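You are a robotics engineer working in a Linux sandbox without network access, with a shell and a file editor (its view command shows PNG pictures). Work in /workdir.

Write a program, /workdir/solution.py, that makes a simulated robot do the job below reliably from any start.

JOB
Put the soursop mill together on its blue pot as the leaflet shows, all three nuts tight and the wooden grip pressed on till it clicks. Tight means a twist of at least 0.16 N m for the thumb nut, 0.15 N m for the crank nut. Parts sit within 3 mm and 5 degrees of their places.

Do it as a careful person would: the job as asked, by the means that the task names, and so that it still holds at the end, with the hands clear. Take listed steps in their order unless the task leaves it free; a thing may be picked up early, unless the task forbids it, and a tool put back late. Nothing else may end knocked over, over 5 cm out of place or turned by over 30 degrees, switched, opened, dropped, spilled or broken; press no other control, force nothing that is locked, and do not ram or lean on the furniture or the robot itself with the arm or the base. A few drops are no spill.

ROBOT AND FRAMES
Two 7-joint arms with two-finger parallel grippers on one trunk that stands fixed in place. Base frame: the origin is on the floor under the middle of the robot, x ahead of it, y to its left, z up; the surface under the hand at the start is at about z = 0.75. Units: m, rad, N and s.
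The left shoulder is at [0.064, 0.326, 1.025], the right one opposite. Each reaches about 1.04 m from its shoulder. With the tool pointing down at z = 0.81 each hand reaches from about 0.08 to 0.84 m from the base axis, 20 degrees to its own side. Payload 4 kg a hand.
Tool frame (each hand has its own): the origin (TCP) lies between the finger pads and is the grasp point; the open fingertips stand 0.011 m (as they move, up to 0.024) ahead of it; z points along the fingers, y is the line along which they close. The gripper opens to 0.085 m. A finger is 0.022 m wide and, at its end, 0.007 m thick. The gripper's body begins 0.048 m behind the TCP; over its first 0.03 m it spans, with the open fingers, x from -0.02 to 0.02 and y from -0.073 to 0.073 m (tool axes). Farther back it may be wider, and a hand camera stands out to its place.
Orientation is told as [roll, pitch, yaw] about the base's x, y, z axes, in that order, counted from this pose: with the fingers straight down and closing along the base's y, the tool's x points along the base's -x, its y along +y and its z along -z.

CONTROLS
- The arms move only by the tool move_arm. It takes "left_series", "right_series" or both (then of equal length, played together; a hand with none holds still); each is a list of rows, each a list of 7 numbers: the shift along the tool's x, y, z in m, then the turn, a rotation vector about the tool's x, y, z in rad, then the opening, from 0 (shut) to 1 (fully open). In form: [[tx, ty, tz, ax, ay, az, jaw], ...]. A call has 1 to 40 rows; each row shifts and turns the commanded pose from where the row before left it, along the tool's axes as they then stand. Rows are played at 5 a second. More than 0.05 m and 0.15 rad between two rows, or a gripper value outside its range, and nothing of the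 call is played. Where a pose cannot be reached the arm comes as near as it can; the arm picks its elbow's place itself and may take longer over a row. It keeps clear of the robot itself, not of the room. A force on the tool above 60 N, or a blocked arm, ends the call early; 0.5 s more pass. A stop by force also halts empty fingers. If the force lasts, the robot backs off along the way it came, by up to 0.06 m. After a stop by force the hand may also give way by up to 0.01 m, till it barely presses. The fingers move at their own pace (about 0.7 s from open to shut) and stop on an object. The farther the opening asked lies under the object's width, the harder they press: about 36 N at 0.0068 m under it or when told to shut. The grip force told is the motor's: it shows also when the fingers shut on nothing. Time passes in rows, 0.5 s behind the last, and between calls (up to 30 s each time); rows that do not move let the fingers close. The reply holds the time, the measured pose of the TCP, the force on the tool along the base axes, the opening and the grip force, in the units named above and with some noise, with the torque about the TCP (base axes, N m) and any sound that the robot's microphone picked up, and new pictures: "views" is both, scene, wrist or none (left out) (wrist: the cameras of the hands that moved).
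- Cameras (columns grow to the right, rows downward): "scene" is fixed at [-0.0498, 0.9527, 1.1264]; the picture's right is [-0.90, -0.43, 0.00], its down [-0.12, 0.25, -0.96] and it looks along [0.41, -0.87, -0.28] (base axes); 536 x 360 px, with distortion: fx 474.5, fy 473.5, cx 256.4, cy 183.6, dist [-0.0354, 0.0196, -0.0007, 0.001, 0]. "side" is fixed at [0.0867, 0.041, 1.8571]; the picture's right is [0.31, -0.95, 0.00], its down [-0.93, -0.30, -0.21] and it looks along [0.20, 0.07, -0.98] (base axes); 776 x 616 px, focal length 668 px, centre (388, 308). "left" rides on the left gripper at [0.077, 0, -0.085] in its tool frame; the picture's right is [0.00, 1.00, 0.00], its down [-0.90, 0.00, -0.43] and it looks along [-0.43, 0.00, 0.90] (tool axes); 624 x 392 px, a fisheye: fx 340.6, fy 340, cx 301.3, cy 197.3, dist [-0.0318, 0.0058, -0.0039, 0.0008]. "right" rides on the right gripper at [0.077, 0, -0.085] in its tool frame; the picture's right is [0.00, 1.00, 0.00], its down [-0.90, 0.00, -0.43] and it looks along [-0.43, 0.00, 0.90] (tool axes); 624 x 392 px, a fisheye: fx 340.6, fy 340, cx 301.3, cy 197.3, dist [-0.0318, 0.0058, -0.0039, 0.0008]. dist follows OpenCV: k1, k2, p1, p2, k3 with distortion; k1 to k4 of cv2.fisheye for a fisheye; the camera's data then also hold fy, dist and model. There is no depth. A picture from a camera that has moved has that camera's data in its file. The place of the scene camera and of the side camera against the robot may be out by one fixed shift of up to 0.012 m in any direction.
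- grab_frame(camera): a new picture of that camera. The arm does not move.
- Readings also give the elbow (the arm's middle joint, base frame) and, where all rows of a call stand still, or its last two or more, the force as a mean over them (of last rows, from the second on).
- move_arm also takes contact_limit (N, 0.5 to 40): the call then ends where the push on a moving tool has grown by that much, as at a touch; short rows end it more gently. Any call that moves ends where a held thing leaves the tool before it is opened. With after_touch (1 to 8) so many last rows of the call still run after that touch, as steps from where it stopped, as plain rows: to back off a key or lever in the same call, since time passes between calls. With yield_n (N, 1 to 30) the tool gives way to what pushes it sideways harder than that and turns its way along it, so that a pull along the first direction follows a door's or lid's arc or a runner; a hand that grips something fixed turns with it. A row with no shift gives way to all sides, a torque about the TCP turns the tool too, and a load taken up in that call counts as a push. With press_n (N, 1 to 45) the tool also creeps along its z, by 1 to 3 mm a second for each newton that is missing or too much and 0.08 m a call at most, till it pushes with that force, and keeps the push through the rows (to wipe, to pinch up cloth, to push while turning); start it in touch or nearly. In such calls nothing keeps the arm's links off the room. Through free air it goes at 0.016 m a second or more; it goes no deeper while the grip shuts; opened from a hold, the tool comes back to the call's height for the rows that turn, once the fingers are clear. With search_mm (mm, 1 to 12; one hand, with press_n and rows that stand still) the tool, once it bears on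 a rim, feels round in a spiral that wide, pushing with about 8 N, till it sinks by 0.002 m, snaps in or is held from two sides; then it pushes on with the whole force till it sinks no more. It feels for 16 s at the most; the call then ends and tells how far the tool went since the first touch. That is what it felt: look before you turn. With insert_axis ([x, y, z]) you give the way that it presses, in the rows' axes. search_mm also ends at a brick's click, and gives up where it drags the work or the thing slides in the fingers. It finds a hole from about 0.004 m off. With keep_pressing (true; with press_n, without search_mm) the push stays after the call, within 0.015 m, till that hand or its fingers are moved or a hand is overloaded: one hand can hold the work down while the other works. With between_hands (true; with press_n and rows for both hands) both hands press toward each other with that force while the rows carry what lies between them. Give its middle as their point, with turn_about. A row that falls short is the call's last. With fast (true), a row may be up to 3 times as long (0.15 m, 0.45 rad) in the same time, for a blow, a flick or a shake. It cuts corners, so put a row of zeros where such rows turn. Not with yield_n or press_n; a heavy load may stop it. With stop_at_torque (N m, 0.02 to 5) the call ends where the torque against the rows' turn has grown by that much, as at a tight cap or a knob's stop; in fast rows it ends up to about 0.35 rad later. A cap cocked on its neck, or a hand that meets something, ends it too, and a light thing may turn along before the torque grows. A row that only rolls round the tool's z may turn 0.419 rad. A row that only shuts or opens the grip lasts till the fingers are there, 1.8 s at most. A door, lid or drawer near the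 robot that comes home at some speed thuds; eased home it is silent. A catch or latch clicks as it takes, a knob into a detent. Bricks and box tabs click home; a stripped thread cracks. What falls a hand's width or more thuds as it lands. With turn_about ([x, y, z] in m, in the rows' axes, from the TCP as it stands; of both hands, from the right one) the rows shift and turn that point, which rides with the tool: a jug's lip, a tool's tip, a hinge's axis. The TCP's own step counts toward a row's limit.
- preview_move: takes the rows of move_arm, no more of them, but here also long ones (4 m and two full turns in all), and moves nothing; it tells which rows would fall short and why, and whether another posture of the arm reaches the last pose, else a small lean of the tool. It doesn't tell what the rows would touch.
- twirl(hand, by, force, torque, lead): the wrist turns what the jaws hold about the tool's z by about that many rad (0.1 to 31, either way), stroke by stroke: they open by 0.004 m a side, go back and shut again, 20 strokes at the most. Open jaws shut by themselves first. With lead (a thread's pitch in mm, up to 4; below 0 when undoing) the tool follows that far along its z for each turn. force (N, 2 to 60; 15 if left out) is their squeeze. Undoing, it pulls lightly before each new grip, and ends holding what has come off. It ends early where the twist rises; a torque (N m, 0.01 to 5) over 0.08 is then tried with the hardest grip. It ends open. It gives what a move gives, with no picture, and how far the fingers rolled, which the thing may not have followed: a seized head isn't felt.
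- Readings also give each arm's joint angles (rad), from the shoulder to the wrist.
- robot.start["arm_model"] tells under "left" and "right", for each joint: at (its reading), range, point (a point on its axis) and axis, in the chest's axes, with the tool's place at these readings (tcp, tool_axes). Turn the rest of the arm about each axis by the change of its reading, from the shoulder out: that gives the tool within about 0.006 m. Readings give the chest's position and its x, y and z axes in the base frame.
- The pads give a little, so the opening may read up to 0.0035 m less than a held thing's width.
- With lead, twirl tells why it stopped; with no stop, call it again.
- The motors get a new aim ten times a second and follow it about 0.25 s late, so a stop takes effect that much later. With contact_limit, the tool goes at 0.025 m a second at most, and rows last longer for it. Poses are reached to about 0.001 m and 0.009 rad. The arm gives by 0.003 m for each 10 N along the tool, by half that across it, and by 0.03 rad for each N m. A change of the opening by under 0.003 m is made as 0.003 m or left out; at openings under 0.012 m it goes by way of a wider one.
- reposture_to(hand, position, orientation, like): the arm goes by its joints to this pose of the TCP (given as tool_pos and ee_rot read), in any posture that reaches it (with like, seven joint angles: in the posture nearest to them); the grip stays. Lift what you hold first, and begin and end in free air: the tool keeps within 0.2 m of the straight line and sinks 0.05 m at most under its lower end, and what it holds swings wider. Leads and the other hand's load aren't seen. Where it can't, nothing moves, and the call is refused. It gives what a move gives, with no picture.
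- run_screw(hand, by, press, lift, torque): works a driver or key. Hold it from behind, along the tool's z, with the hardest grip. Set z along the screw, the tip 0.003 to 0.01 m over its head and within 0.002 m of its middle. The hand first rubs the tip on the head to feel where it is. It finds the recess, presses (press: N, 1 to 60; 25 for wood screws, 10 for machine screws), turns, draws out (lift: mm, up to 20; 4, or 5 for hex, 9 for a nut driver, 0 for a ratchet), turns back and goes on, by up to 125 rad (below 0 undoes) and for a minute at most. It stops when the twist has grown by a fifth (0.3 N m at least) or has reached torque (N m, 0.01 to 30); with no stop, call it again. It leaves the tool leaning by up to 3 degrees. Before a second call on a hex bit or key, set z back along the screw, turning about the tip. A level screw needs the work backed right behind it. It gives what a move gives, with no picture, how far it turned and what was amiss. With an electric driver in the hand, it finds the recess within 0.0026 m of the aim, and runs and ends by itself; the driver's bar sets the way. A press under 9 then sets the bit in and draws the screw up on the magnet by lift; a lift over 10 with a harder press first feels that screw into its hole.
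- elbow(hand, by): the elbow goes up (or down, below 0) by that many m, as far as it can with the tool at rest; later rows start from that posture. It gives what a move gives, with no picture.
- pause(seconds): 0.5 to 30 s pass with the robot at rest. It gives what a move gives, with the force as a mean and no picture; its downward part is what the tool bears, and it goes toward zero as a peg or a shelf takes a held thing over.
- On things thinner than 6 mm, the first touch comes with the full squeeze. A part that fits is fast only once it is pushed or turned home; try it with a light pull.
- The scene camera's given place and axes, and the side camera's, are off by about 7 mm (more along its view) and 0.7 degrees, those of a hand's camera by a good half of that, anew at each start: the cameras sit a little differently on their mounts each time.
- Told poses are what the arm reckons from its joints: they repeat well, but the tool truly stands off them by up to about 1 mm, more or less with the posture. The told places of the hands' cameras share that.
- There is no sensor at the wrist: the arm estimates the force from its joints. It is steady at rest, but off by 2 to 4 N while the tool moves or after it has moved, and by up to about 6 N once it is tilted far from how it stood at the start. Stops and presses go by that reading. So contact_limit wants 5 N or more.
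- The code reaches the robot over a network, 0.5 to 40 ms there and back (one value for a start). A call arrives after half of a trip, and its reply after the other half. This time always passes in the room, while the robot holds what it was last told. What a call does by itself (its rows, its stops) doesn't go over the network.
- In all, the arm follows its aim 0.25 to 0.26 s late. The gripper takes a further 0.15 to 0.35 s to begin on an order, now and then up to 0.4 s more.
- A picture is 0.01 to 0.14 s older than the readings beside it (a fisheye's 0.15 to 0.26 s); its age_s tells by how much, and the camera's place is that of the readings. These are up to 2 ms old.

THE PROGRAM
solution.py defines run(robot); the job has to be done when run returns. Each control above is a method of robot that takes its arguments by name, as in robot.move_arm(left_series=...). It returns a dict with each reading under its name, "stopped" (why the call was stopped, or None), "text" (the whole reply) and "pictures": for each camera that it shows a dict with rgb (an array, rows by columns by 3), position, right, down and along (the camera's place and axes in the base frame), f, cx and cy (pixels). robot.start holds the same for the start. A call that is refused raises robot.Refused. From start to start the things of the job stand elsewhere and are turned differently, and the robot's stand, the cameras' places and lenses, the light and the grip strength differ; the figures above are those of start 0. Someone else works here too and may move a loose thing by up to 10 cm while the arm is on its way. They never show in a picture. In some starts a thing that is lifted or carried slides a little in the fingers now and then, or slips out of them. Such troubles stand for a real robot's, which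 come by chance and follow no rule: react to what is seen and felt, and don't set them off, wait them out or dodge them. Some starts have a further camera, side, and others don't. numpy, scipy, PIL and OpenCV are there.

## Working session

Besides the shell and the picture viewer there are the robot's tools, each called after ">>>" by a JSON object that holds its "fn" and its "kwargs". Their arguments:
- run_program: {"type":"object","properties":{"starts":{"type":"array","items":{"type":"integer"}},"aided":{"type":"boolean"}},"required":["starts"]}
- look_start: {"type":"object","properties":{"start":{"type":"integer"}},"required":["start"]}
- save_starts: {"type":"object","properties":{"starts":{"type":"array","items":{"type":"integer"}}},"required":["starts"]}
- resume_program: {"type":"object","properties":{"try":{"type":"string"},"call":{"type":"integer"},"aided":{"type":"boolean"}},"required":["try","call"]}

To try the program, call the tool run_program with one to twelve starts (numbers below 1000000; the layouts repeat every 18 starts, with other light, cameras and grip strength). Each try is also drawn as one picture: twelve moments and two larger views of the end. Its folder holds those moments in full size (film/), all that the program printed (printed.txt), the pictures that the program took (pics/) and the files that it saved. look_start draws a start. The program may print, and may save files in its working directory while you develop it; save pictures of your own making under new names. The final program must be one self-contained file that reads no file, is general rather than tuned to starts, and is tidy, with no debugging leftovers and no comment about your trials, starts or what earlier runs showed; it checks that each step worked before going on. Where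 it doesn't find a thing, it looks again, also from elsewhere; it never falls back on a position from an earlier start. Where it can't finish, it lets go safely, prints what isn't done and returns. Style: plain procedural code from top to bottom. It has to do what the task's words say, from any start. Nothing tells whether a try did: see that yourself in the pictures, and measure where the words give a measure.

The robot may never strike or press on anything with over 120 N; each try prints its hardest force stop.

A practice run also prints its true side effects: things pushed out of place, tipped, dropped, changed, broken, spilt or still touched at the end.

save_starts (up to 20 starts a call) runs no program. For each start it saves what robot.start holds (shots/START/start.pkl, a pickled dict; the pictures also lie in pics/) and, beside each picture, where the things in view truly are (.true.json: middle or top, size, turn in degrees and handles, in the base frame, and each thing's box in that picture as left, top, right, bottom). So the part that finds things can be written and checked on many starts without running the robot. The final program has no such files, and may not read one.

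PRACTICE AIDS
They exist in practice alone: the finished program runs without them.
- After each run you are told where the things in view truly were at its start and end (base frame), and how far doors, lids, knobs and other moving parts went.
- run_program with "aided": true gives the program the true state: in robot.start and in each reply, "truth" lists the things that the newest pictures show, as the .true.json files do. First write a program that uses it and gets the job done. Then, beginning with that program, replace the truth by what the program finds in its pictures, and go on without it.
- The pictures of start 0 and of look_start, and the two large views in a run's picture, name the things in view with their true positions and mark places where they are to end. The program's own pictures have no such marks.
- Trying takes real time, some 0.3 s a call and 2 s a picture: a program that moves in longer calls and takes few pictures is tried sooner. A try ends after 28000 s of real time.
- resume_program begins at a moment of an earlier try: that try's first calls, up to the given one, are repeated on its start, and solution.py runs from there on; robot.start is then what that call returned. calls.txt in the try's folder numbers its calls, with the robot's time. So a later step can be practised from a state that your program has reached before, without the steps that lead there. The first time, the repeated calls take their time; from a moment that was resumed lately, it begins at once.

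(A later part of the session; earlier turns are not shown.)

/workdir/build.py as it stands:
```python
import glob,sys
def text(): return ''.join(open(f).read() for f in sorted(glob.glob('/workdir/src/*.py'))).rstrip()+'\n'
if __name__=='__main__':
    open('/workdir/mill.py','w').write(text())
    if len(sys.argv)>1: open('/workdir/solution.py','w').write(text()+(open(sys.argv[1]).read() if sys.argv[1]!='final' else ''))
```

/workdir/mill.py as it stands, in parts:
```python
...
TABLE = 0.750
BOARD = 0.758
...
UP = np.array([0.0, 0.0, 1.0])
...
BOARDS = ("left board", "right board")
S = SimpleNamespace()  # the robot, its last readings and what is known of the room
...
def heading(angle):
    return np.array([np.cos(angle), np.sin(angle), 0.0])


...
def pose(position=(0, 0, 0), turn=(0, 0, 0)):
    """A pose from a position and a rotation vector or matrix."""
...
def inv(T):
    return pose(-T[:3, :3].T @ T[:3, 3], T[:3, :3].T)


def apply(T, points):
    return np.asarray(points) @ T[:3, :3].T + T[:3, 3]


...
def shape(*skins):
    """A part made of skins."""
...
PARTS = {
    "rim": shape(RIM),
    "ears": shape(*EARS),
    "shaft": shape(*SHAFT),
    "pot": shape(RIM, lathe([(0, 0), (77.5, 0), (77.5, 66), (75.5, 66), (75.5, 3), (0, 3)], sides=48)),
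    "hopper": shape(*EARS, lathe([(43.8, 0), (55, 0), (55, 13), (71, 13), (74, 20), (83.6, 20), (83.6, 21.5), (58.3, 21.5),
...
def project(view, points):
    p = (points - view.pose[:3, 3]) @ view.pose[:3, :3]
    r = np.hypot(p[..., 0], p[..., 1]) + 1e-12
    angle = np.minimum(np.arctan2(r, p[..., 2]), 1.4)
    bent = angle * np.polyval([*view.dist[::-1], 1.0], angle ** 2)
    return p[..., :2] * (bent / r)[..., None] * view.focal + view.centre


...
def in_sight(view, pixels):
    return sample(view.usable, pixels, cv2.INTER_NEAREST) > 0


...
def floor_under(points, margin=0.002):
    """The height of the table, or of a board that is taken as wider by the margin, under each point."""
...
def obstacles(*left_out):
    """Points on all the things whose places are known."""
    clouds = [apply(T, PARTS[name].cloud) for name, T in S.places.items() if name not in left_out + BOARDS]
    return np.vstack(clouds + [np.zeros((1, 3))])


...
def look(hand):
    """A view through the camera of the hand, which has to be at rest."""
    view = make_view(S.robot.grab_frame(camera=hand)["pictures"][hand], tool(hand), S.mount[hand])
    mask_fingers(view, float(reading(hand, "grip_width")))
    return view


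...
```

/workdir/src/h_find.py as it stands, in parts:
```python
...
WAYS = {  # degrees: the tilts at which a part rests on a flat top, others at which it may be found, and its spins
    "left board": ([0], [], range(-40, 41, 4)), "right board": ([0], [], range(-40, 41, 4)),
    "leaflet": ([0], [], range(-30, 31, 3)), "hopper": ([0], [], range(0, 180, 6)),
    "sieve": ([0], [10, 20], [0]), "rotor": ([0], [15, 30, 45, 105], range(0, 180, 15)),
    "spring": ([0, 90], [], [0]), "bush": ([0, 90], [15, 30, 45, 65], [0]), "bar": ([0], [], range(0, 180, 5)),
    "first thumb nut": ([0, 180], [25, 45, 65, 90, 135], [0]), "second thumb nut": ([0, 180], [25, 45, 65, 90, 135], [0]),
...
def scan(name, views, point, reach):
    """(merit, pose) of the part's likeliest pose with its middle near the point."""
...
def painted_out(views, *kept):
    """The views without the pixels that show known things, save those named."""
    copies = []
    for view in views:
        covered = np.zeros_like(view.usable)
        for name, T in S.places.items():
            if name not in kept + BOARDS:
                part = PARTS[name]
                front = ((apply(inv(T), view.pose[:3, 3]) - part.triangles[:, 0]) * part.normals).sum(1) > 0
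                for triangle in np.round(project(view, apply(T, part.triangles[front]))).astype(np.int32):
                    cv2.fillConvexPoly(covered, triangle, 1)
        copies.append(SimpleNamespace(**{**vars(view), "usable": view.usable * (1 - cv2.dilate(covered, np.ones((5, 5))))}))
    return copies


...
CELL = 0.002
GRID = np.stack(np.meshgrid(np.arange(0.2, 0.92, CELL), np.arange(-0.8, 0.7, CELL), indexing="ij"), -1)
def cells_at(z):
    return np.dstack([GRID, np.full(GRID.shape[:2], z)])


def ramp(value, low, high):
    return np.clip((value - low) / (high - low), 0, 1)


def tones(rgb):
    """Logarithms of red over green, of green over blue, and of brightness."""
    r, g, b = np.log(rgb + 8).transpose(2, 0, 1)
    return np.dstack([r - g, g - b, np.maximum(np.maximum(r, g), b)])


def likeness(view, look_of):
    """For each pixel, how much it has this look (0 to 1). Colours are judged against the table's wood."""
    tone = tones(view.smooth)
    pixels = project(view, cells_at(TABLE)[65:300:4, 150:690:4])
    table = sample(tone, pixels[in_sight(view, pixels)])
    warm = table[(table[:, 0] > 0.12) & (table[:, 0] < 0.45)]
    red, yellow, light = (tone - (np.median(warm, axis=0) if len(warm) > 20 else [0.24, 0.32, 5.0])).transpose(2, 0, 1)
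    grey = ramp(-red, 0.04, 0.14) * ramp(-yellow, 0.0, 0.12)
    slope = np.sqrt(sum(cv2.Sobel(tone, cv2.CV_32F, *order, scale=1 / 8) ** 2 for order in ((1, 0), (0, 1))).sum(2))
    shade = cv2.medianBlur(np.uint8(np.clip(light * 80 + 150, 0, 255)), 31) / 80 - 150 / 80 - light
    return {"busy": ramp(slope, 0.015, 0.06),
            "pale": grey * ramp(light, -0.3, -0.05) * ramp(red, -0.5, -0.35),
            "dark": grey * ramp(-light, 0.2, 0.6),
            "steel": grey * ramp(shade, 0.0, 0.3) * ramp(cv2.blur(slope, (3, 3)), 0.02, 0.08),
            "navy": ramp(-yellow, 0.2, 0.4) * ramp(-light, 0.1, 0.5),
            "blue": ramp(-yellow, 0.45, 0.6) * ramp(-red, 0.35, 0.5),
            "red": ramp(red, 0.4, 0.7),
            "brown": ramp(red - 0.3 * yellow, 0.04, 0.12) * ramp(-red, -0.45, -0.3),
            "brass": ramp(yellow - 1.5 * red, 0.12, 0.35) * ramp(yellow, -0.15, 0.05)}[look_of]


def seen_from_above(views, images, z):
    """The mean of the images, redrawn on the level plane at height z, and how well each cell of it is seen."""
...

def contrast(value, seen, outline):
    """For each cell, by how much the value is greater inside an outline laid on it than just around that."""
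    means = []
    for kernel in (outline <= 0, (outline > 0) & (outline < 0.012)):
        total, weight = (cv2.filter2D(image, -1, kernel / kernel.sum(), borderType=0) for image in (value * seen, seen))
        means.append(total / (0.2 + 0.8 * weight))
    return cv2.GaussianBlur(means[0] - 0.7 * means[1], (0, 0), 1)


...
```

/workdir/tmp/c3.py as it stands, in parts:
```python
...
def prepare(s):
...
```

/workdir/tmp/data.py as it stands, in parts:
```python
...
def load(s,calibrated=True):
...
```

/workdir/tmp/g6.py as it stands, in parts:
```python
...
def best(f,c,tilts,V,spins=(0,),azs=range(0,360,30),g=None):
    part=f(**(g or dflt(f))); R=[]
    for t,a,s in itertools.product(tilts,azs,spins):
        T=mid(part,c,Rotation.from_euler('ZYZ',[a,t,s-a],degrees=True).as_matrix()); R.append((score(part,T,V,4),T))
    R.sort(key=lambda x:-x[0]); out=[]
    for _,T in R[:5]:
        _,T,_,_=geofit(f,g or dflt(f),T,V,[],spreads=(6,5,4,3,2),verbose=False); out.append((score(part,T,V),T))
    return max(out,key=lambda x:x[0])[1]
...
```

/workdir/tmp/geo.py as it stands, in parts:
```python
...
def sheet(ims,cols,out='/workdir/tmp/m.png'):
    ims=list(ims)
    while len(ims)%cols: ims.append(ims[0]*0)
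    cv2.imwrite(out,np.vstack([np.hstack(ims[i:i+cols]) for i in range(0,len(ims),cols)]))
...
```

View /workdir/tmp/m.png

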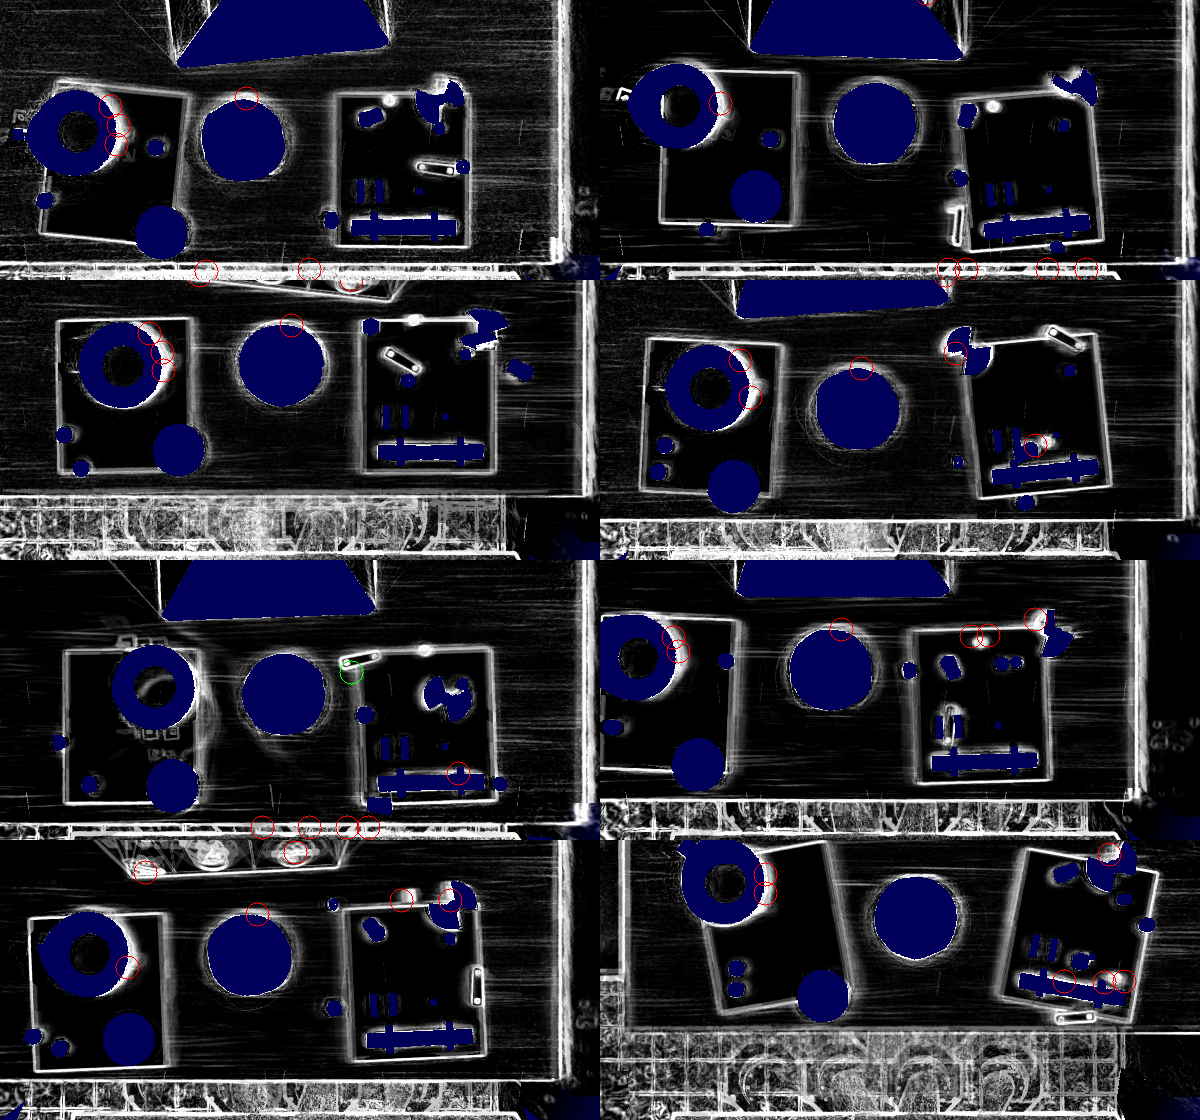

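```bash
cd /workdir && python3 - <<'E'
p='src/h_find.py'; s=open(p).read()
i=s.index('def contrast(')
s=s[:i]+'''def table_edge(views, axis, near, far):
    """The coordinate of the plainest edge that runs across this axis, between near and far."""
    light = seen_from_above(views, [tones(view.smooth)[..., 2] for view in views], TABLE)[0]
    inside = (np.abs(GRID[..., 1 - axis] - S.places["right board"][1 - axis, 3]) < 0.15) & (light > 0)
    step = np.clip(cv2.Sobel(light, cv2.CV_32F, axis, 1 - axis, scale=1 / 8), -0.08, 0.08) * inside
    line = GRID[..., axis].mean(1 - axis)
    return line[(np.abs(step.sum(1 - axis)) * (line > min(near, far)) * (line < max(near, far))).argmax()]


def contrast(value, seen, outline):
    """For each cell, by how much the value is greater inside an outline laid on it than just around that."""
    means = []
    for kernel in (outline <= 0, (outline > 0) & (outline < 0.012)):
        total, weight = (cv2.filter2D(image, -1, kernel / kernel.sum(), borderType=0) for image in (value * seen, seen))
        means.append(total / (0.5 + 0.5 * weight))
    return cv2.GaussianBlur(means[0] - 0.7 * means[1], (0, 0), 1)


SIGNS = {  # a thing's look, the height at which that shows, and where: half sides of an oblong, radii from and to around it
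    "pot": ("navy", 0.818, 0, 0, 0.073, 0.081), "leaflet": ("pale", TABLE, 0.012, 0.21, 0, 0),
    "left board": ("pale", BOARD, 0.154, 0.134, 0, 0), "right board": ("pale", BOARD, 0.154, 0.134, 0, 0),
    "hopper": ("busy", 0.8235, 0, 0, 0.075, 0.085), "sieve": ("busy", 0.761, 0, 0, 0, 0.046),
    "rotor": ("red", 0.768, 0, 0, 0, 0.045), "bar": ("blue", 0.772, 0.1, 0.012, 0, 0),
    "grip": ("brown", 0.771, 0, 0, 0, 0.016), "crank nut": ("dark", 0.769, 0, 0, 0, 0.013),
    "first thumb nut": ("brass", 0.769, 0, 0, 0, 0.012), "second thumb nut": ("brass", 0.769, 0, 0, 0, 0.012),
    "bush": ("brass", 0.763, 0, 0, 0, 0.011), "spring": ("steel", 0.767, 0, 0, 0, 0.009),
    "crank": ("busy", 0.768, 0.029, 0, 0, 0.012),
}


def likely_spots(name, views, where):
    """(score, pose) of the places, the likeliest first, at which the views show something with the thing's look."""
    look_of, z, a, b, inner, outer = SIGNS[name]
    value, seen = seen_from_above(views, [likeness(view, look_of) for view in views], z)
    cells = cells_at(z).reshape(-1, 3)
    if look_of == "busy":
        seen *= (floor_under(cells, -0.006) == floor_under(cells, 0.008)).reshape(seen.shape)
    if look_of in ("busy", "steel"):
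        big = obstacles(*(other for other in PARTS if other not in ("pot", "hopper", "rotor", "bar")))
        seen *= (cKDTree(big[:, :2]).query(cells[:, :2], distance_upper_bound=0.008)[0] > 1).reshape(seen.shape) * where
    size = np.hypot(a, b) + outer
    x, y = (np.indices([2 * round(size / CELL) + 15] * 2) - round(size / CELL) - 7) * CELL
    yaws = np.radians([spin for spin in WAYS[name][2] if spin < 180] if a else [0])
    away = [np.hypot(np.maximum(abs(x * c + y * s) - a, 0), np.maximum(abs(y * c - x * s) - b, 0)) for c, s, _ in map(heading, yaws)]
    scores = np.array([contrast(value, seen, np.maximum(inner - d, d - outer)) for d in away]) * where
    score = scores.max(0)
    peaks = (score == ndimage.maximum_filter(score, int(max(size, 0.02) / CELL) | 1)) & (score > max(0.02, 0.3 * score.max()))
    return [(score[i, j], pose([*GRID[i, j], z], UP * yaws[scores[:, i, j].argmax()]))
            for i, j in sorted(np.argwhere(peaks), key=lambda ij: -score[tuple(ij)])]


def best_views(views, point, count=3):
    """The views that show the point best."""
    def quality(view):
        ring = point + 0.02 * np.array([heading(a) for a in range(6)] + [np.zeros(3)])
        return in_sight(view, project(view, ring)).mean() / np.linalg.norm(point - view.pose[:3, 3]) ** 2

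    return [view for view in sorted(views, key=quality, reverse=True)[:count] if quality(view) > 0]


'''
s=s.replace('''            if name not in kept + BOARDS:
                part = PARTS[name]
''','''            if name not in kept + BOARDS:
                part = PARTS[name]
''')
open(p,'w').write(s)
E
python3 build.py; cd tmp; cat > c4.py <<'E'
from c3 import *
ORDER=['hopper','sieve','rotor','bar','grip','crank nut','first thumb nut','second thumb nut','bush','spring','crank']
if __name__=='__main__':
  for s in map(int,sys.argv[1:]):
    d,C,full=prepare(s); V=d.survey['left']+d.survey['right']; x,y=GRID.transpose(2,0,1); t0=time.time()
    S.places={k:v for k,v in full.items() if k not in ORDER+['leaflet']}
    L=likely_spots('leaflet',V,(x>full['pot'][0,3]+0.09)&(abs(y-full['pot'][1,3])<0.25))[0][1]; S.places['leaflet']=L@pose([0.085,0,0])
    B=apply(S.places['right board'],PARTS['right board'].cloud); W=painted_out(V)
    front,wall=table_edge(W,0,B[:,0].min()-0.012,0.21),table_edge(W,1,B[:,1].min()-0.012,-0.75)
    where=(x>front+0.005)&(y>wall+0.01)&(y<wall+1.24)&(apply(inv(L),cells_at(0))[...,0]<-0.015); o=f'{s} {front:.3f} {wall:.3f}'
    for n in ORDER:
        W=painted_out(V); sp=likely_spots(n,W,where)[:3]; r=[]
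        for sc,p in sp:
            if sc<0.7*sp[0][0]: break
            m,T=scan(n,best_views(W,p[:3,3]),p[:3,3],0.008+0.35*min(PARTS[n].radius,0.06)); c=apply(T,PARTS[n].middle)
            e=min(np.linalg.norm(c-C[k]['centre']) for k in C if k and k[-9:]==n[-9:])
            r.append(f'{m:.2f}'[1:]+(f'*{e*1000:.0f}' if e<0.02 else ''))
        o+=f'|{n[:3]} '+' '.join(r); S.places[n]=full[n]
    print(o,f'{time.time()-t0:.0f}s',flush=True)
E
export OMP_NUM_THREADS=1; (timeout 570 python3 c4.py 27 28 29 30 31 32 33 34 35 > o_a.txt 2>&1 &) ; timeout 570 python3 c4.py 18 19 20 21 22 23 24 25 26 > o_b.txt 2>&1; cat o_b.txt o_a.txt
```

```text
18 0.222 -0.530|hop .51*1|sie .53*2|rot .63*2 .61*3|bar .66*1|gri .77*2|cra .60*2 .30|fir .62*1 .55*1 .48|sec .55*1 .48|bus .75*2|spr .53*2 .22|cra .25 .45 .43 78s
19 0.222 -0.580|hop .52*1|sie .44*1|rot .53*4|bar .66*1|gri .76*1|cra .59*2|fir .62*1 .48*1|sec .48*1 .45|bus .57*6|spr .57*2|cra .47 .34 .34 64s
20 0.304 -0.582|hop .61*1|sie .61*1|rot .60*3|bar .66*1|gri .41*1|cra .82*1 .29|fir .61*1 .61*1|sec .61*1 .53|bus .72*1|spr .60*1|cra .34 .42 .37 65s
21 0.272 -0.580|hop .58*1|sie .66*1 .20|rot .64*2|bar .64*1|gri .76*2|cra .57*3|fir .67*3 .65*2|sec .67*3|bus .77*1|spr .63*1|cra .35 .29 .31 66s
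22 0.222 -0.594|hop .50*1|sie .41*3 .27 .27|rot .59*1|bar .59*1|gri .53*0|cra .69*1|fir .65*0 .57*2 .32|sec .65*0 .32|bus .43*2|spr .40*4|cra .24 .23 .26 80s
23 0.270 -0.482|hop .62*0|sie .64*1|rot .51*3|bar .61*1|gri .77*2|cra .65*3|fir .70*1 .45*1|sec .70*1|bus .67*2|spr .57*1|cra .23 .21 .20 72s
24 0.270 -0.532|hop .48*1|sie .53*1|rot .60*1|bar .65*1|gri .76*1|cra .75*1 .32|fir .57*1 .58*2|sec .57*1|bus .75*1|spr .43*12 .38 .39|cra .43 .35 .32 76s
27 0.222 -0.580|hop .55*1|sie .56*1|rot .48*4|bar .62*2|gri .63*1|cra .83*1|fir .65*1 .49*4|sec .49*4 .43|bus .58*8|spr .60*1|cra .54 .40 .34 66s
28 0.222 -0.546|hop .49*1|sie .46*2 .47*1 .24|rot .58*4|bar .64*2|gri .72*3|cra .71*2 .27|fir .52 .54*1|sec .52|bus .66*1|spr .44 .17 .57*14|cra .24 .26 .25 70s
29 0.270 -0.580|hop .55*1|sie .52*1|rot .57*4|bar .67*2|gri .69*2|cra .82*2|fir .47*4 .68*2 .50|sec .47*4 .50|bus .69*2|spr .62*1 .40|cra .34 .35 .38 67s
30 0.222 -0.580|hop .51*1|sie .55*1|rot .55*4 .55*4|bar .62*1|gri .73*2|cra .67*4|fir .67*1 .64*1 .48|sec .67*1 .48|bus .65*1|spr .60*1|cra .48 .37 .40 76s
31 0.220 -0.530|hop .49*1|sie .57*1|rot .69*2|bar .68*2|gri .81*2|cra .85*3|fir .49*5 .64*0|sec .64*0|bus .65*2|spr .53*2 .41|cra .31 .38 .41 58s
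32 0.272 -0.580|hop .46*2|sie .53*1 .30 .30|rot .59*2 .57*4|bar .62*1|gri .70*3|cra .82*2|fir .56*1 .47|sec .56*1 .47|bus .66*2|spr .52*2|cra .41 .34 .40 80s
33 0.272 -0.680|hop .49*1|sie .29 .58*1|rot .57*3|bar .61*1|gri .70*2|cra .84*1|fir .51 .67*1|sec .51|bus .58*3|spr .53*2|cra .66*1 .20 .28 69s
```

```bash
cd /workdir/tmp && cat > c5.py <<'E'
from c3 import *
import mill
ims=[]; n=sys.argv[1]
_c=mill.contrast; keep={}
def cc(v,s,o): keep['v']=(v,s); return _c(v,s,o)
mill.contrast=cc
for s in map(int,sys.argv[2:]):
    f=f'prep{s}.pkl'
    if not os.path.exists(f):
        d,C,full=prepare(s); V=d.survey['left']+d.survey['right']; x,y=GRID.transpose(2,0,1); S.places={k:v for k,v in full.items() if k!='leaflet'}
        L=likely_spots('leaflet',V,(x>full['pot'][0,3]+0.09)&(abs(y-full['pot'][1,3])<0.25))[0][1]; full['leaflet']=S.places['leaflet']=L@pose([0.085,0,0])
        B=apply(S.places['right board'],PARTS['right board'].cloud); W=painted_out(V)
        front,wall=table_edge(W,0,B[:,0].min()-0.012,0.21),table_edge(W,1,B[:,1].min()-0.012,-0.75)
        where=(x>front+0.005)&(y>wall+0.01)&(y<wall+1.24)&(apply(inv(L),cells_at(0))[...,0]<-0.015)
        pickle.dump(([v.pose for v in V],C,full,where),open(f,'wb'))
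    P,C,full,where=pickle.load(open(f,'rb')); d=load(s); V=d.survey['left']+d.survey['right']
    for v,p in zip(V,P): v.pose=p
    S.places={k:v for k,v in full.items() if k!=n}; W=painted_out(V); sp=likely_spots(n,W,where); e=[np.linalg.norm(p[:2,3]-C[n]['centre'][:2]) for _,p in sp]
    k=int(np.argmin(e)); other=max([x[0] for i,x in enumerate(sp) if i!=k]+[0]); print(s,k,f'{e[k]*1000:2.0f} {sp[k][0]:.2f}/{other:.2f}',end=' | ',flush=True)
    val,seen=keep['v']; im=np.uint8(np.clip(np.dstack([val*seen*255+(1-seen)*90,val*seen*255,val*seen*255]),0,255))
    for i,(sc,p) in enumerate(sp[:max(4,k+1)]): c=(int((p[1,3]+0.8)/CELL),int((p[0,3]-0.2)/CELL)); cv2.circle(im,c,22,(0,255,0) if i==k else (0,0,255),1) if i<4 or i==k else 0
    ims.append(im[:280,100:700][::-1,::-1].copy())
if len(ims)<9: sheet(ims,2)
E
export OMP_NUM_THREADS=1; (timeout 570 python3 c5.py crank 26 27 28 29 30 31 32 33 34 35 > o_a.txt 2>&1 &) ; timeout 570 python3 c5.py crank 18 19 20 21 22 23 24 25 > o_b.txt 2>&1; sleep 15; cat o_b.txt o_a.txt
```

```text
18 20 20 0.30/0.54 | 19 8  8 0.35/0.52 | 20 27 17 0.30/0.48 | 21 10 26 0.31/0.43 | 22 5 30 0.36/0.52 | 23 19  3 0.26/0.36 | 24 8 26 0.30/0.52 | 25 8 28 0.34/0.65 | 26 8  7 0.33/0.48 | 27 15 26 0.34/0.45 | 28 20 20 0.28/0.51 | 29 6  4 0.39/0.43 | 30 20  0 0.25/0.48 | 31 15 25 0.32/0.51 | 32 8 20 0.33/0.47 | 33 12 22 0.32/0.47 | 34 5 27 0.39/0.63 | 
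```

View /workdir/tmp/m.png

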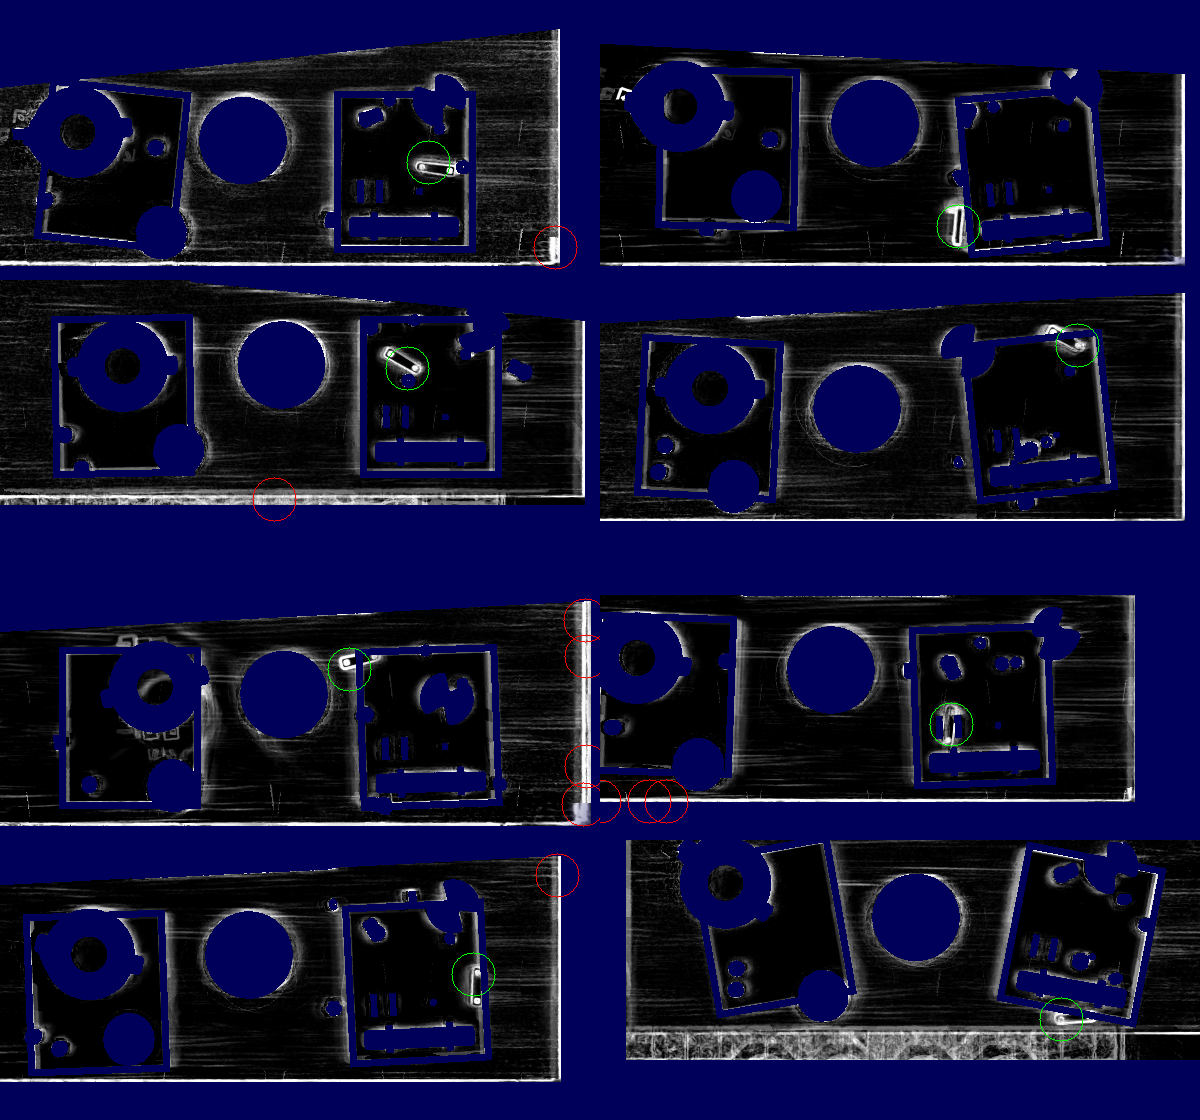

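```bash
cd /workdir && python3 - <<'E'
p='src/h_find.py'; s=open(p).read()
i=s.index('def table_edge('); j=s.index('def contrast(')
s=s[:i]+'''def off_board_edges(z):
    cells = cells_at(z).reshape(-1, 3)
    return (floor_under(cells, -0.006) == floor_under(cells, 0.008)).reshape(GRID.shape[:2])


def find_table(views):
    """The cells of the table's top before the leaflet. The wall stands at its right edge."""
    busy, seen = seen_from_above(views, [likeness(view, "busy") for view in views], TABLE)
    x, y = GRID[..., 0], GRID[..., 1]
    middle = S.places["right board"][:2, 3]
    edges = []
    for axis, span in enumerate((np.abs(y - middle[1] - 0.35) < 0.5, np.abs(x - middle[0] - 0.05) < 0.2)):
        weight = seen * span * off_board_edges(TABLE)
        line, share = GRID[..., axis].mean(1 - axis), (busy * weight).sum(1 - axis) / (weight.sum(1 - axis) + 10)
        edges.append(max(line[(share > 0.6) & (line < middle[axis] - 0.13)], default=middle[axis] - 0.2))
    S.wall = edges[1] - 0.008
    return ((x > edges[0] + 0.004) & (y > edges[1] + 0.004) & (y < edges[1] + 1.23)
            & (apply(inv(S.places["leaflet"]), cells_at(TABLE))[..., 0] < -0.105))


'''+s[j:]
s=s.replace('''    cells = cells_at(z).reshape(-1, 3)
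    if look_of == "busy":
        seen *= (floor_under(cells, -0.006) == floor_under(cells, 0.008)).reshape(seen.shape)
''','''    if look_of == "busy":
        seen *= off_board_edges(z)
''')
s=s.replace('''        seen *= (cKDTree(big[:, :2]).query(cells[:, :2], distance_upper_bound=0.008)[0] > 1).reshape(seen.shape) * where
''','''        seen *= (cKDTree(big[:, :2]).query(GRID, distance_upper_bound=0.008)[0] > 1) * where
''')
s=s.replace('"crank": ("busy", 0.768, 0.029, 0, 0, 0.012)','"crank": ("busy", 0.768, 0.028, 0, 0, 0.017)')
open(p,'w').write(s)
E
python3 build.py; cd tmp; python3 - <<'E'
s=open('c5.py').read()
s=s.replace("    S.places={k:v for k,v in full.items() if k!=n}; W=painted_out(V);","    S.places={k:v for k,v in full.items() if k in('pot','leaflet')+BOARDS}; where=find_table(painted_out(V)); print(f'{GRID[where][:,0].min():.3f} {S.wall:.3f}',end=' ')\n    S.places={k:v for k,v in full.items() if k!=n}; W=painted_out(V);")
s=s.replace("end=' | ',","")
open('c5.py','w').write(s)
E
export OMP_NUM_THREADS=1; (timeout 570 python3 c5.py crank 27 28 29 30 31 32 33 34 35 > o_a.txt 2>&1 &) ; timeout 570 python3 c5.py crank 18 19 20 21 22 23 24 25 26 > o_b.txt 2>&1; sleep 5; paste o_b.txt o_a.txt; (timeout 570 python3 c5.py spring 27 28 29 30 31 32 33 34 35 > o_a.txt 2>&1 &) ; timeout 570 python3 c5.py spring 18 19 20 21 22 23 24 25 26 > o_b.txt 2>&1; sleep 5; paste o_b.txt o_a.txt
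```

```text
0.230 -0.536 18 3  4 0.36/0.49	0.230 -0.584 27 3  1 0.39/0.41
0.230 -0.586 19 0  6 0.40/0.39	0.226 -0.536 28 9  3 0.28/0.46
0.330 -0.586 20 1  3 0.37/0.41	0.278 -0.584 29 6  4 0.31/0.42
0.280 -0.586 21 6  4 0.33/0.36	0.226 -0.586 30 6  2 0.31/0.41
0.230 -0.586 22 6  5 0.34/0.45	0.226 -0.536 31 3  2 0.34/0.46
0.280 -0.486 23 3  5 0.30/0.36	0.278 -0.584 32 5  4 0.32/0.45
0.278 -0.536 24 6  9 0.30/0.46	0.280 -0.684 33 0  2 0.40/0.38
0.378 -0.684 25 6 13 0.35/0.45	0.330 -0.634 34 0  5 0.48/0.41
0.280 -0.536 26 5  7 0.32/0.43	0.380 -0.584 35 7  5 0.30/0.40
0.230 -0.536 18 0  1 0.66/0.51	0.230 -0.584 27 0  0 0.57/0.39
0.230 -0.586 19 0  0 0.73/0.29	0.226 -0.536 28 7  6 0.27/0.33
0.330 -0.586 20 0  1 0.60/0.27	0.278 -0.584 29 0  1 0.44/0.36
0.280 -0.586 21 0  1 0.64/0.24	0.226 -0.586 30 0  1 0.69/0.32
0.230 -0.586 22 0  2 0.49/0.21	0.226 -0.536 31 0  2 0.53/0.36
0.280 -0.486 23 0  0 0.72/0.00	0.278 -0.584 32 0  1 0.55/0.34
0.278 -0.536 24 0  7 0.42/0.37	0.280 -0.684 33 0  4 0.50/0.21
0.378 -0.684 25 0  2 0.52/0.28	0.330 -0.634 34 0  0 0.60/0.22
0.280 -0.536 26 0  1 0.50/0.32	0.380 -0.584 35 0  0 0.67/0.29
```

```bash
cd /workdir && python3 - <<'E'
p='src/h_find.py'; s=open(p).read()
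s=s.replace('''.query(GRID, distance_upper_bound=0.008)[0] > 1) * where
''','''.query(GRID, distance_upper_bound=0.008)[0] > 1) * ndimage.binary_erosion(where, iterations=4)
''')
s=s.replace('''    shade = cv2.medianBlur(np.uint8(np.clip(light * 80 + 150, 0, 255)), 31) / 80 - 150 / 80 - light
''','''    shade = cv2.medianBlur(np.uint8(np.clip(light * 80 + 150, 0, 255)), 31) / 80 - 150 / 80 - light
    alone = ramp(-cv2.blur(grey, (41, 41)), -0.55, -0.3)
''')
s=s.replace("grey * ramp(shade, 0.0, 0.3) *","grey * np.maximum(ramp(shade, 0.0, 0.3), alone) *")
open(p,'w').write(s)
E
python3 build.py; cd tmp; cat > both.sh <<'E'
export OMP_NUM_THREADS=1; timeout 570 python3 "$@" 27 28 29 30 31 32 33 34 35 > o_a.txt 2>&1 &
timeout 570 python3 "$@" 18 19 20 21 22 23 24 25 26 > o_b.txt 2>&1; wait
E
sh both.sh c5.py crank;  paste o_b.txt o_a.txt; sh both.sh c5.py spring;  paste o_b.txt o_a.txt; python3 c5.py crank 21 23 24 28 29 35
```

```text
0.230 -0.536 18 0  4 0.36/0.35	0.230 -0.584 27 0  1 0.39/0.38
0.230 -0.586 19 0  6 0.40/0.26	0.226 -0.536 28 2  3 0.28/0.33
0.330 -0.586 20 0  3 0.37/0.27	0.278 -0.584 29 1  4 0.31/0.32
0.280 -0.586 21 0  4 0.33/0.22	0.226 -0.586 30 0  2 0.31/0.26
0.230 -0.586 22 0  5 0.34/0.33	0.226 -0.536 31 0  2 0.34/0.34
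0.280 -0.486 23 0  5 0.30/0.27	0.278 -0.584 32 1  4 0.32/0.32
0.278 -0.536 24 0  9 0.30/0.25	0.280 -0.684 33 0  2 0.40/0.29
0.378 -0.684 25 0 14 0.35/0.30	0.330 -0.634 34 0  7 0.48/0.28
0.280 -0.536 26 0  7 0.32/0.23	0.380 -0.584 35 1  5 0.30/0.30
0.230 -0.536 18 0  1 0.65/0.25	0.230 -0.584 27 0  0 0.57/0.39
0.230 -0.586 19 0  0 0.73/0.26	0.226 -0.536 28 0  4 0.58/0.44
0.330 -0.586 20 0  1 0.60/0.22	0.278 -0.584 29 0  2 0.62/0.21
0.280 -0.586 21 0  1 0.64/0.20	0.226 -0.586 30 0  1 0.69/0.23
0.230 -0.586 22 0  0 0.49/0.31	0.226 -0.536 31 0  2 0.70/0.00
0.280 -0.486 23 0  0 0.72/0.00	0.278 -0.584 32 0  1 0.56/0.26
0.278 -0.536 24 0  6 0.55/0.22	0.280 -0.684 33 0  4 0.53/0.21
0.378 -0.684 25 0  2 0.52/0.23	0.330 -0.634 34 0  0 0.60/0.27
0.280 -0.536 26 0  1 0.70/0.26	0.380 -0.584 35 0  0 0.67/0.00
0.280 -0.586 21 0  4 0.33/0.22
0.280 -0.486 23 0  5 0.30/0.27
0.278 -0.536 24 0  9 0.30/0.25
0.226 -0.536 28 2  3 0.28/0.33
0.278 -0.584 29 1  4 0.31/0.32
0.380 -0.584 35 1  5 0.30/0.30
```

View /workdir/tmp/m.png

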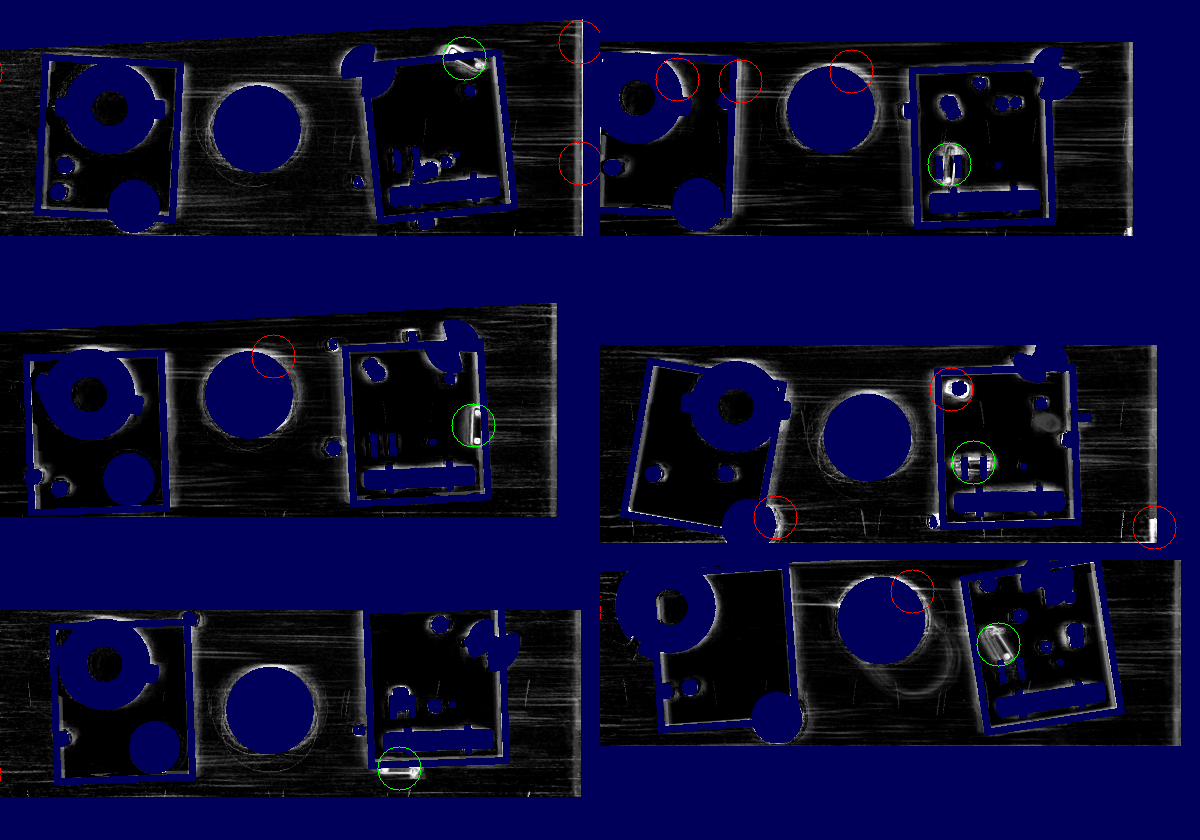

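```bash
cd /workdir/runs && ls && grep -h -i -E "twirl|LOWER|block|other" 009*/log.txt 010*/log.txt 011*/log.txt 012*/log.txt 2>/dev/null | cut -c1-420 | head -70; grep -h " cal " 01[345]_start35/log.txt 01[345]_start22/log.txt
```

```text
002_start0
003_start0
004_start0
005_start0
006_start13
007_start13
008_start13
009_start13
010_start13
011_start13
012_start13
013_start18
013_start19
013_start23
014_start20
014_start21
014_start22
014_start24
014_start25
014_start26
014_start27
014_start28
015_start29
015_start30
015_start31
015_start32
015_start33
015_start34
015_start35
[413] LOWER first thumb nut short 6.22 at [446.79 214.41 877.31] tilt 0.2@66 yaw 75.1 F [-1.9 -0.8  0.2]
[414] twirl {'hand': 'left', 'by': 6.28, 'lead': 1.0, 'torque': 0.25} |  | fingers rolled: 6.283 / strokes: 3
[414] TWIRL {'by': 6.28, 'lead': 1.0, 'torque': 0.25} [447.  214.6 906.2] tilt 178.5@165 yaw -179.9 w 38.1 F [0.3 0.2 0.6] T [-0.05  0.13  0.11] clock 639.9 ['stopped', 'text', 'clock', 'fingers rolled', 'strokes', 'truth', 'pictures']
[416] twirl {'hand': 'left', 'by': 12.56, 'lead': 1.0, 'torque': 0.25} |  | fingers rolled: 12.566 / strokes: 5
[416] TWIRL {'by': 12.56, 'lead': 1.0, 'torque': 0.25} [445.9 215.  903.1] tilt 178.2@144 yaw 179.8 w 38.1 F [-1.1 -1.1 -0.7] T [ 0.04 -0.03 -0.01] clock 700.5 ['stopped', 'text', 'clock', 'fingers rolled', 'strokes', 'truth', 'pictures']
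[418] twirl {'hand': 'left', 'by': 31, 'lead': 1.0, 'torque': 0.25} |  | fingers rolled: 13.614 / strokes: 5
[418] TWIRL {'by': 31, 'lead': 1.0, 'torque': 0.25} [445.9 215.6 899.3] tilt 178.2@136 yaw 119.5 w 37.6 F [-0.8 -0.9 -1.2] T [-0.03  0.07  0.01] clock 762.4 ['stopped', 'text', 'clock', 'fingers rolled', 'strokes', 'truth', 'pictures']
[420] twirl {'hand': 'left', 'by': 31, 'lead': 1.0, 'torque': 0.25} | the twist at the wrist rose to the torque asked for | fingers rolled: 5.166 / strokes: 4 / stopped: the twist at the wrist rose to the torque asked for
[420] TWIRL {'by': 31, 'lead': 1.0, 'torque': 0.25} [447.2 214.6 897.4] tilt 178.9@142 yaw -134.5 w 37.6 F [ 0.3 -1.2 -0.5] T [-0.03  0.2  -0.05] clock 802.0 ['stopped', 'text', 'clock', 'fingers rolled', 'strokes', 'truth', 'pictures']
[486] twirl {'hand': 'left', 'by': 6, 'lead': 1.0, 'torque': 0.2} | the twist at the wrist rose to the torque asked for | fingers rolled: 0.035 / strokes: 2 / stopped: the twist at the wrist rose to the torque asked for
[486] TWIRL {'by': 6, 'lead': 1.0, 'torque': 0.2} [448.9 213.4 901.6] tilt 179.3@123 yaw -122.2 w 38.1 F [-1.2  0.6 -0.6] T [-0.12 -0.05  0.19] clock 897.2 real 27.419857263565063
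[526] twirl {'hand': 'left', 'by': 6, 'lead': 1.0, 'torque': 0.3} | the twist at the wrist rose to the torque asked for | fingers rolled: 0.367 / strokes: 2 / stopped: the twist at the wrist rose to the torque asked for
[526] TWIRL {'by': 6, 'lead': 1.0, 'torque': 0.3} [448.3 213.6 901.7] tilt 179.6@95 yaw -123.6 w 38.1 F [-0.2 -0.7  0. ] T [0.1  0.1  0.11] clock 960.5 real 29.06968903541565
[453] LOWER crank short 0.08 at [403.81 135.9  889.88] tilt 0.3@-120 yaw 60.4 F [1.6 0.9 5.8]
[486] LOWER crank nut short 6.06 at [404.68 136.56 907.88] tilt 0.1@154 yaw -179.8 F [-0.3 -1.   0.9]
[487] twirl {'hand': 'right', 'by': 0.6, 'lead': 1.0} |  | fingers rolled: 0.593 / strokes: 1
[487] TWIRL {'by': 0.6, 'lead': 1.0} [403.9 136.9 936. ] tilt 179.7@-155 yaw -34.3 w 42.8 F [-0.2 -0.9  0.1] T [-0.03  0.01  0.13] q [ 1.09  0.74  0.33  1.15 -0.23  1.29 -1.38] robot s 6 real 12
[489] block [453.88 188.86 919.62] tilt 114.1@-168 yaw 9.7 0.71 None 0.012070020478901124
[489] block [452.24 193.56 919.55] tilt 113.9@-153 yaw 25.3 0.87 None 0.014440768112620416
[489] block [449.43 197.67 919.51] tilt 113.7@-138 yaw 41.0 0.97 (np.float64(0.6637870139724533), array([-0.34,  1.15, -0.5 ,  0.98, -0.33,  1.95, -0.81])) 0.016512941255376622
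[489] block [445.66 200.92 919.49] tilt 113.7@-123 yaw 56.8 1.0 (np.float64(0.3429275976941064), array([-0.27,  0.97,  0.  ,  1.28, -0.69,  1.86, -0.57])) 0.017253947312902723
[489] block [441.17 203.08 919.51] tilt 113.7@-108 yaw 72.5 0.97 (np.float64(0.38909716059920063), array([-0.38,  0.85,  0.  ,  1.57, -0.78,  1.66, -0.54])) 0.017278285972540337
[489] block [436.28 204.01 919.55] tilt 113.9@-94 yaw 88.2 0.87 (np.float64(0.4483413203427993), array([-0.49,  0.74,  0.  ,  1.85, -0.9 ,  1.48, -0.48])) 0.017105964327700222
[489] block [431.32 203.64 919.62] tilt 114.1@-79 yaw 103.8 0.71 (np.float64(0.5277741701058141), array([-0.59,  0.64,  0.  ,  2.13, -1.06,  1.32, -0.38])) 0.01536963021209804
[498] CHECKPOINT blocked clock 917.9 real 126
[499] twirl {'hand': 'right', 'by': 31, 'lead': 1.0} |  | fingers rolled: 14.137 / strokes: 6
[499] TWIRL {'by': 31, 'lead': 1.0} [403.  135.9 933.8] tilt 179.7@145 yaw -125.1 w 43.5 F [0.4 0.1 0.3] T [-0.12  0.08  0.07] q [ 1.19  0.76  0.53  1.17 -0.37  1.31 -2.87] robot s 62 real 151
[499] other [ 0.2 -1.1  2.8] [445.6 201.1 920. ] tilt 113.8@-123 yaw 57.7
[501] twirl {'hand': 'right', 'by': 31, 'lead': 1.0} |  | fingers rolled: 15.708 / strokes: 6
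[501] TWIRL {'by': 31, 'lead': 1.0} [401.8 134.8 930.9] tilt 179.8@100 yaw -125.2 w 43.5 F [ 0.7 -0.2  0.5] T [-0.22  0.    0.2 ] q [ 1.19  0.75  0.51  1.19 -0.36  1.29 -2.88] robot s 73 real 180
[501] other [-0.5 -2.6  0.5] [445.6 201.  920. ] tilt 113.8@-123 yaw 57.7
[503] twirl {'hand': 'right', 'by': 31, 'lead': 1.0} |  | fingers rolled: 12.566 / strokes: 5
[503] TWIRL {'by': 31, 'lead': 1.0} [402.9 135.7 929.2] tilt 179.8@89 yaw -125.1 w 44.900000000000006 F [-0.2  0.1  1.3] T [-0.22 -0.04 -0.03] q [ 1.18  0.76  0.51  1.19 -0.36  1.28 -2.88] robot s 60 real 151
[503] other [1.3 0.1 2.1] [445.8 201.1 919.9] tilt 113.8@-123 yaw 57.6
[505] twirl {'hand': 'right', 'by': 31, 'lead': 1.0} | it turns too hard, or the strokes slip, at about 0.54 N m | fingers rolled: 5.079 / strokes: 7 / stopped: it turns too hard, or the strokes slip, at about 0.54 N m
[505] TWIRL {'by': 31, 'lead': 1.0} [399.6 139.3 928. ] tilt 178.9@-1 yaw 74.6 w 44.900000000000006 F [-0.2 -0.5 -0.9] T [-0.23 -0.05  0.07] q [ 0.8   0.75 -0.31  1.17  0.24  1.24  0.2 ] robot s 67 real 226
[505] other [1.9 0.1 3.3] [446.  201.3 920.1] tilt 113.8@-123 yaw 57.7
[507] twirl {'hand': 'right', 'by': 0.5, 'lead': 1.0, 'torque': 0.3} | the twist at the wrist rose to the torque asked for | fingers rolled: 0.14 / strokes: 2 / stopped: the twist at the wrist rose to the torque asked for
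[507] TWIRL {'by': 0.5, 'lead': 1.0, 'torque': 0.3} [396.8 140.3 927.6] tilt 179.2@-16 yaw 61.5 w 44.4 F [ 1.2 -0.3  0. ] T [-0.17  0.18 -0.03] q [ 0.83  0.74 -0.25  1.17  0.2   1.24 -0.01] robot s 13 real 52
[34] cal right 0.6139878008586611 [637.61  35.71 749.28] tilt 0.0@0 yaw 10.0 [ 0.91 -3.34 -3.42] [-1.71  5.02 -4.91]
[111] cal left 0.6363828642669989 [638.02  35.48 750.24] tilt 0.0@0 yaw 10.0 [-0.55  1.39  6.91] [-5.97  1.41  1.26]
[34] cal right 0.606337618416322 [490.2   30.3  750.15] tilt 0.0@0 yaw 93.0 [ 0.16  3.96 -8.3 ] [-9.19 -1.41  3.07]
[108] cal left 0.6799052670503309 [489.72  30.8  749.95] tilt 0.0@0 yaw 93.0 [ 0.94 -1.41 -2.2 ] [-11.18   2.69   7.63]
```

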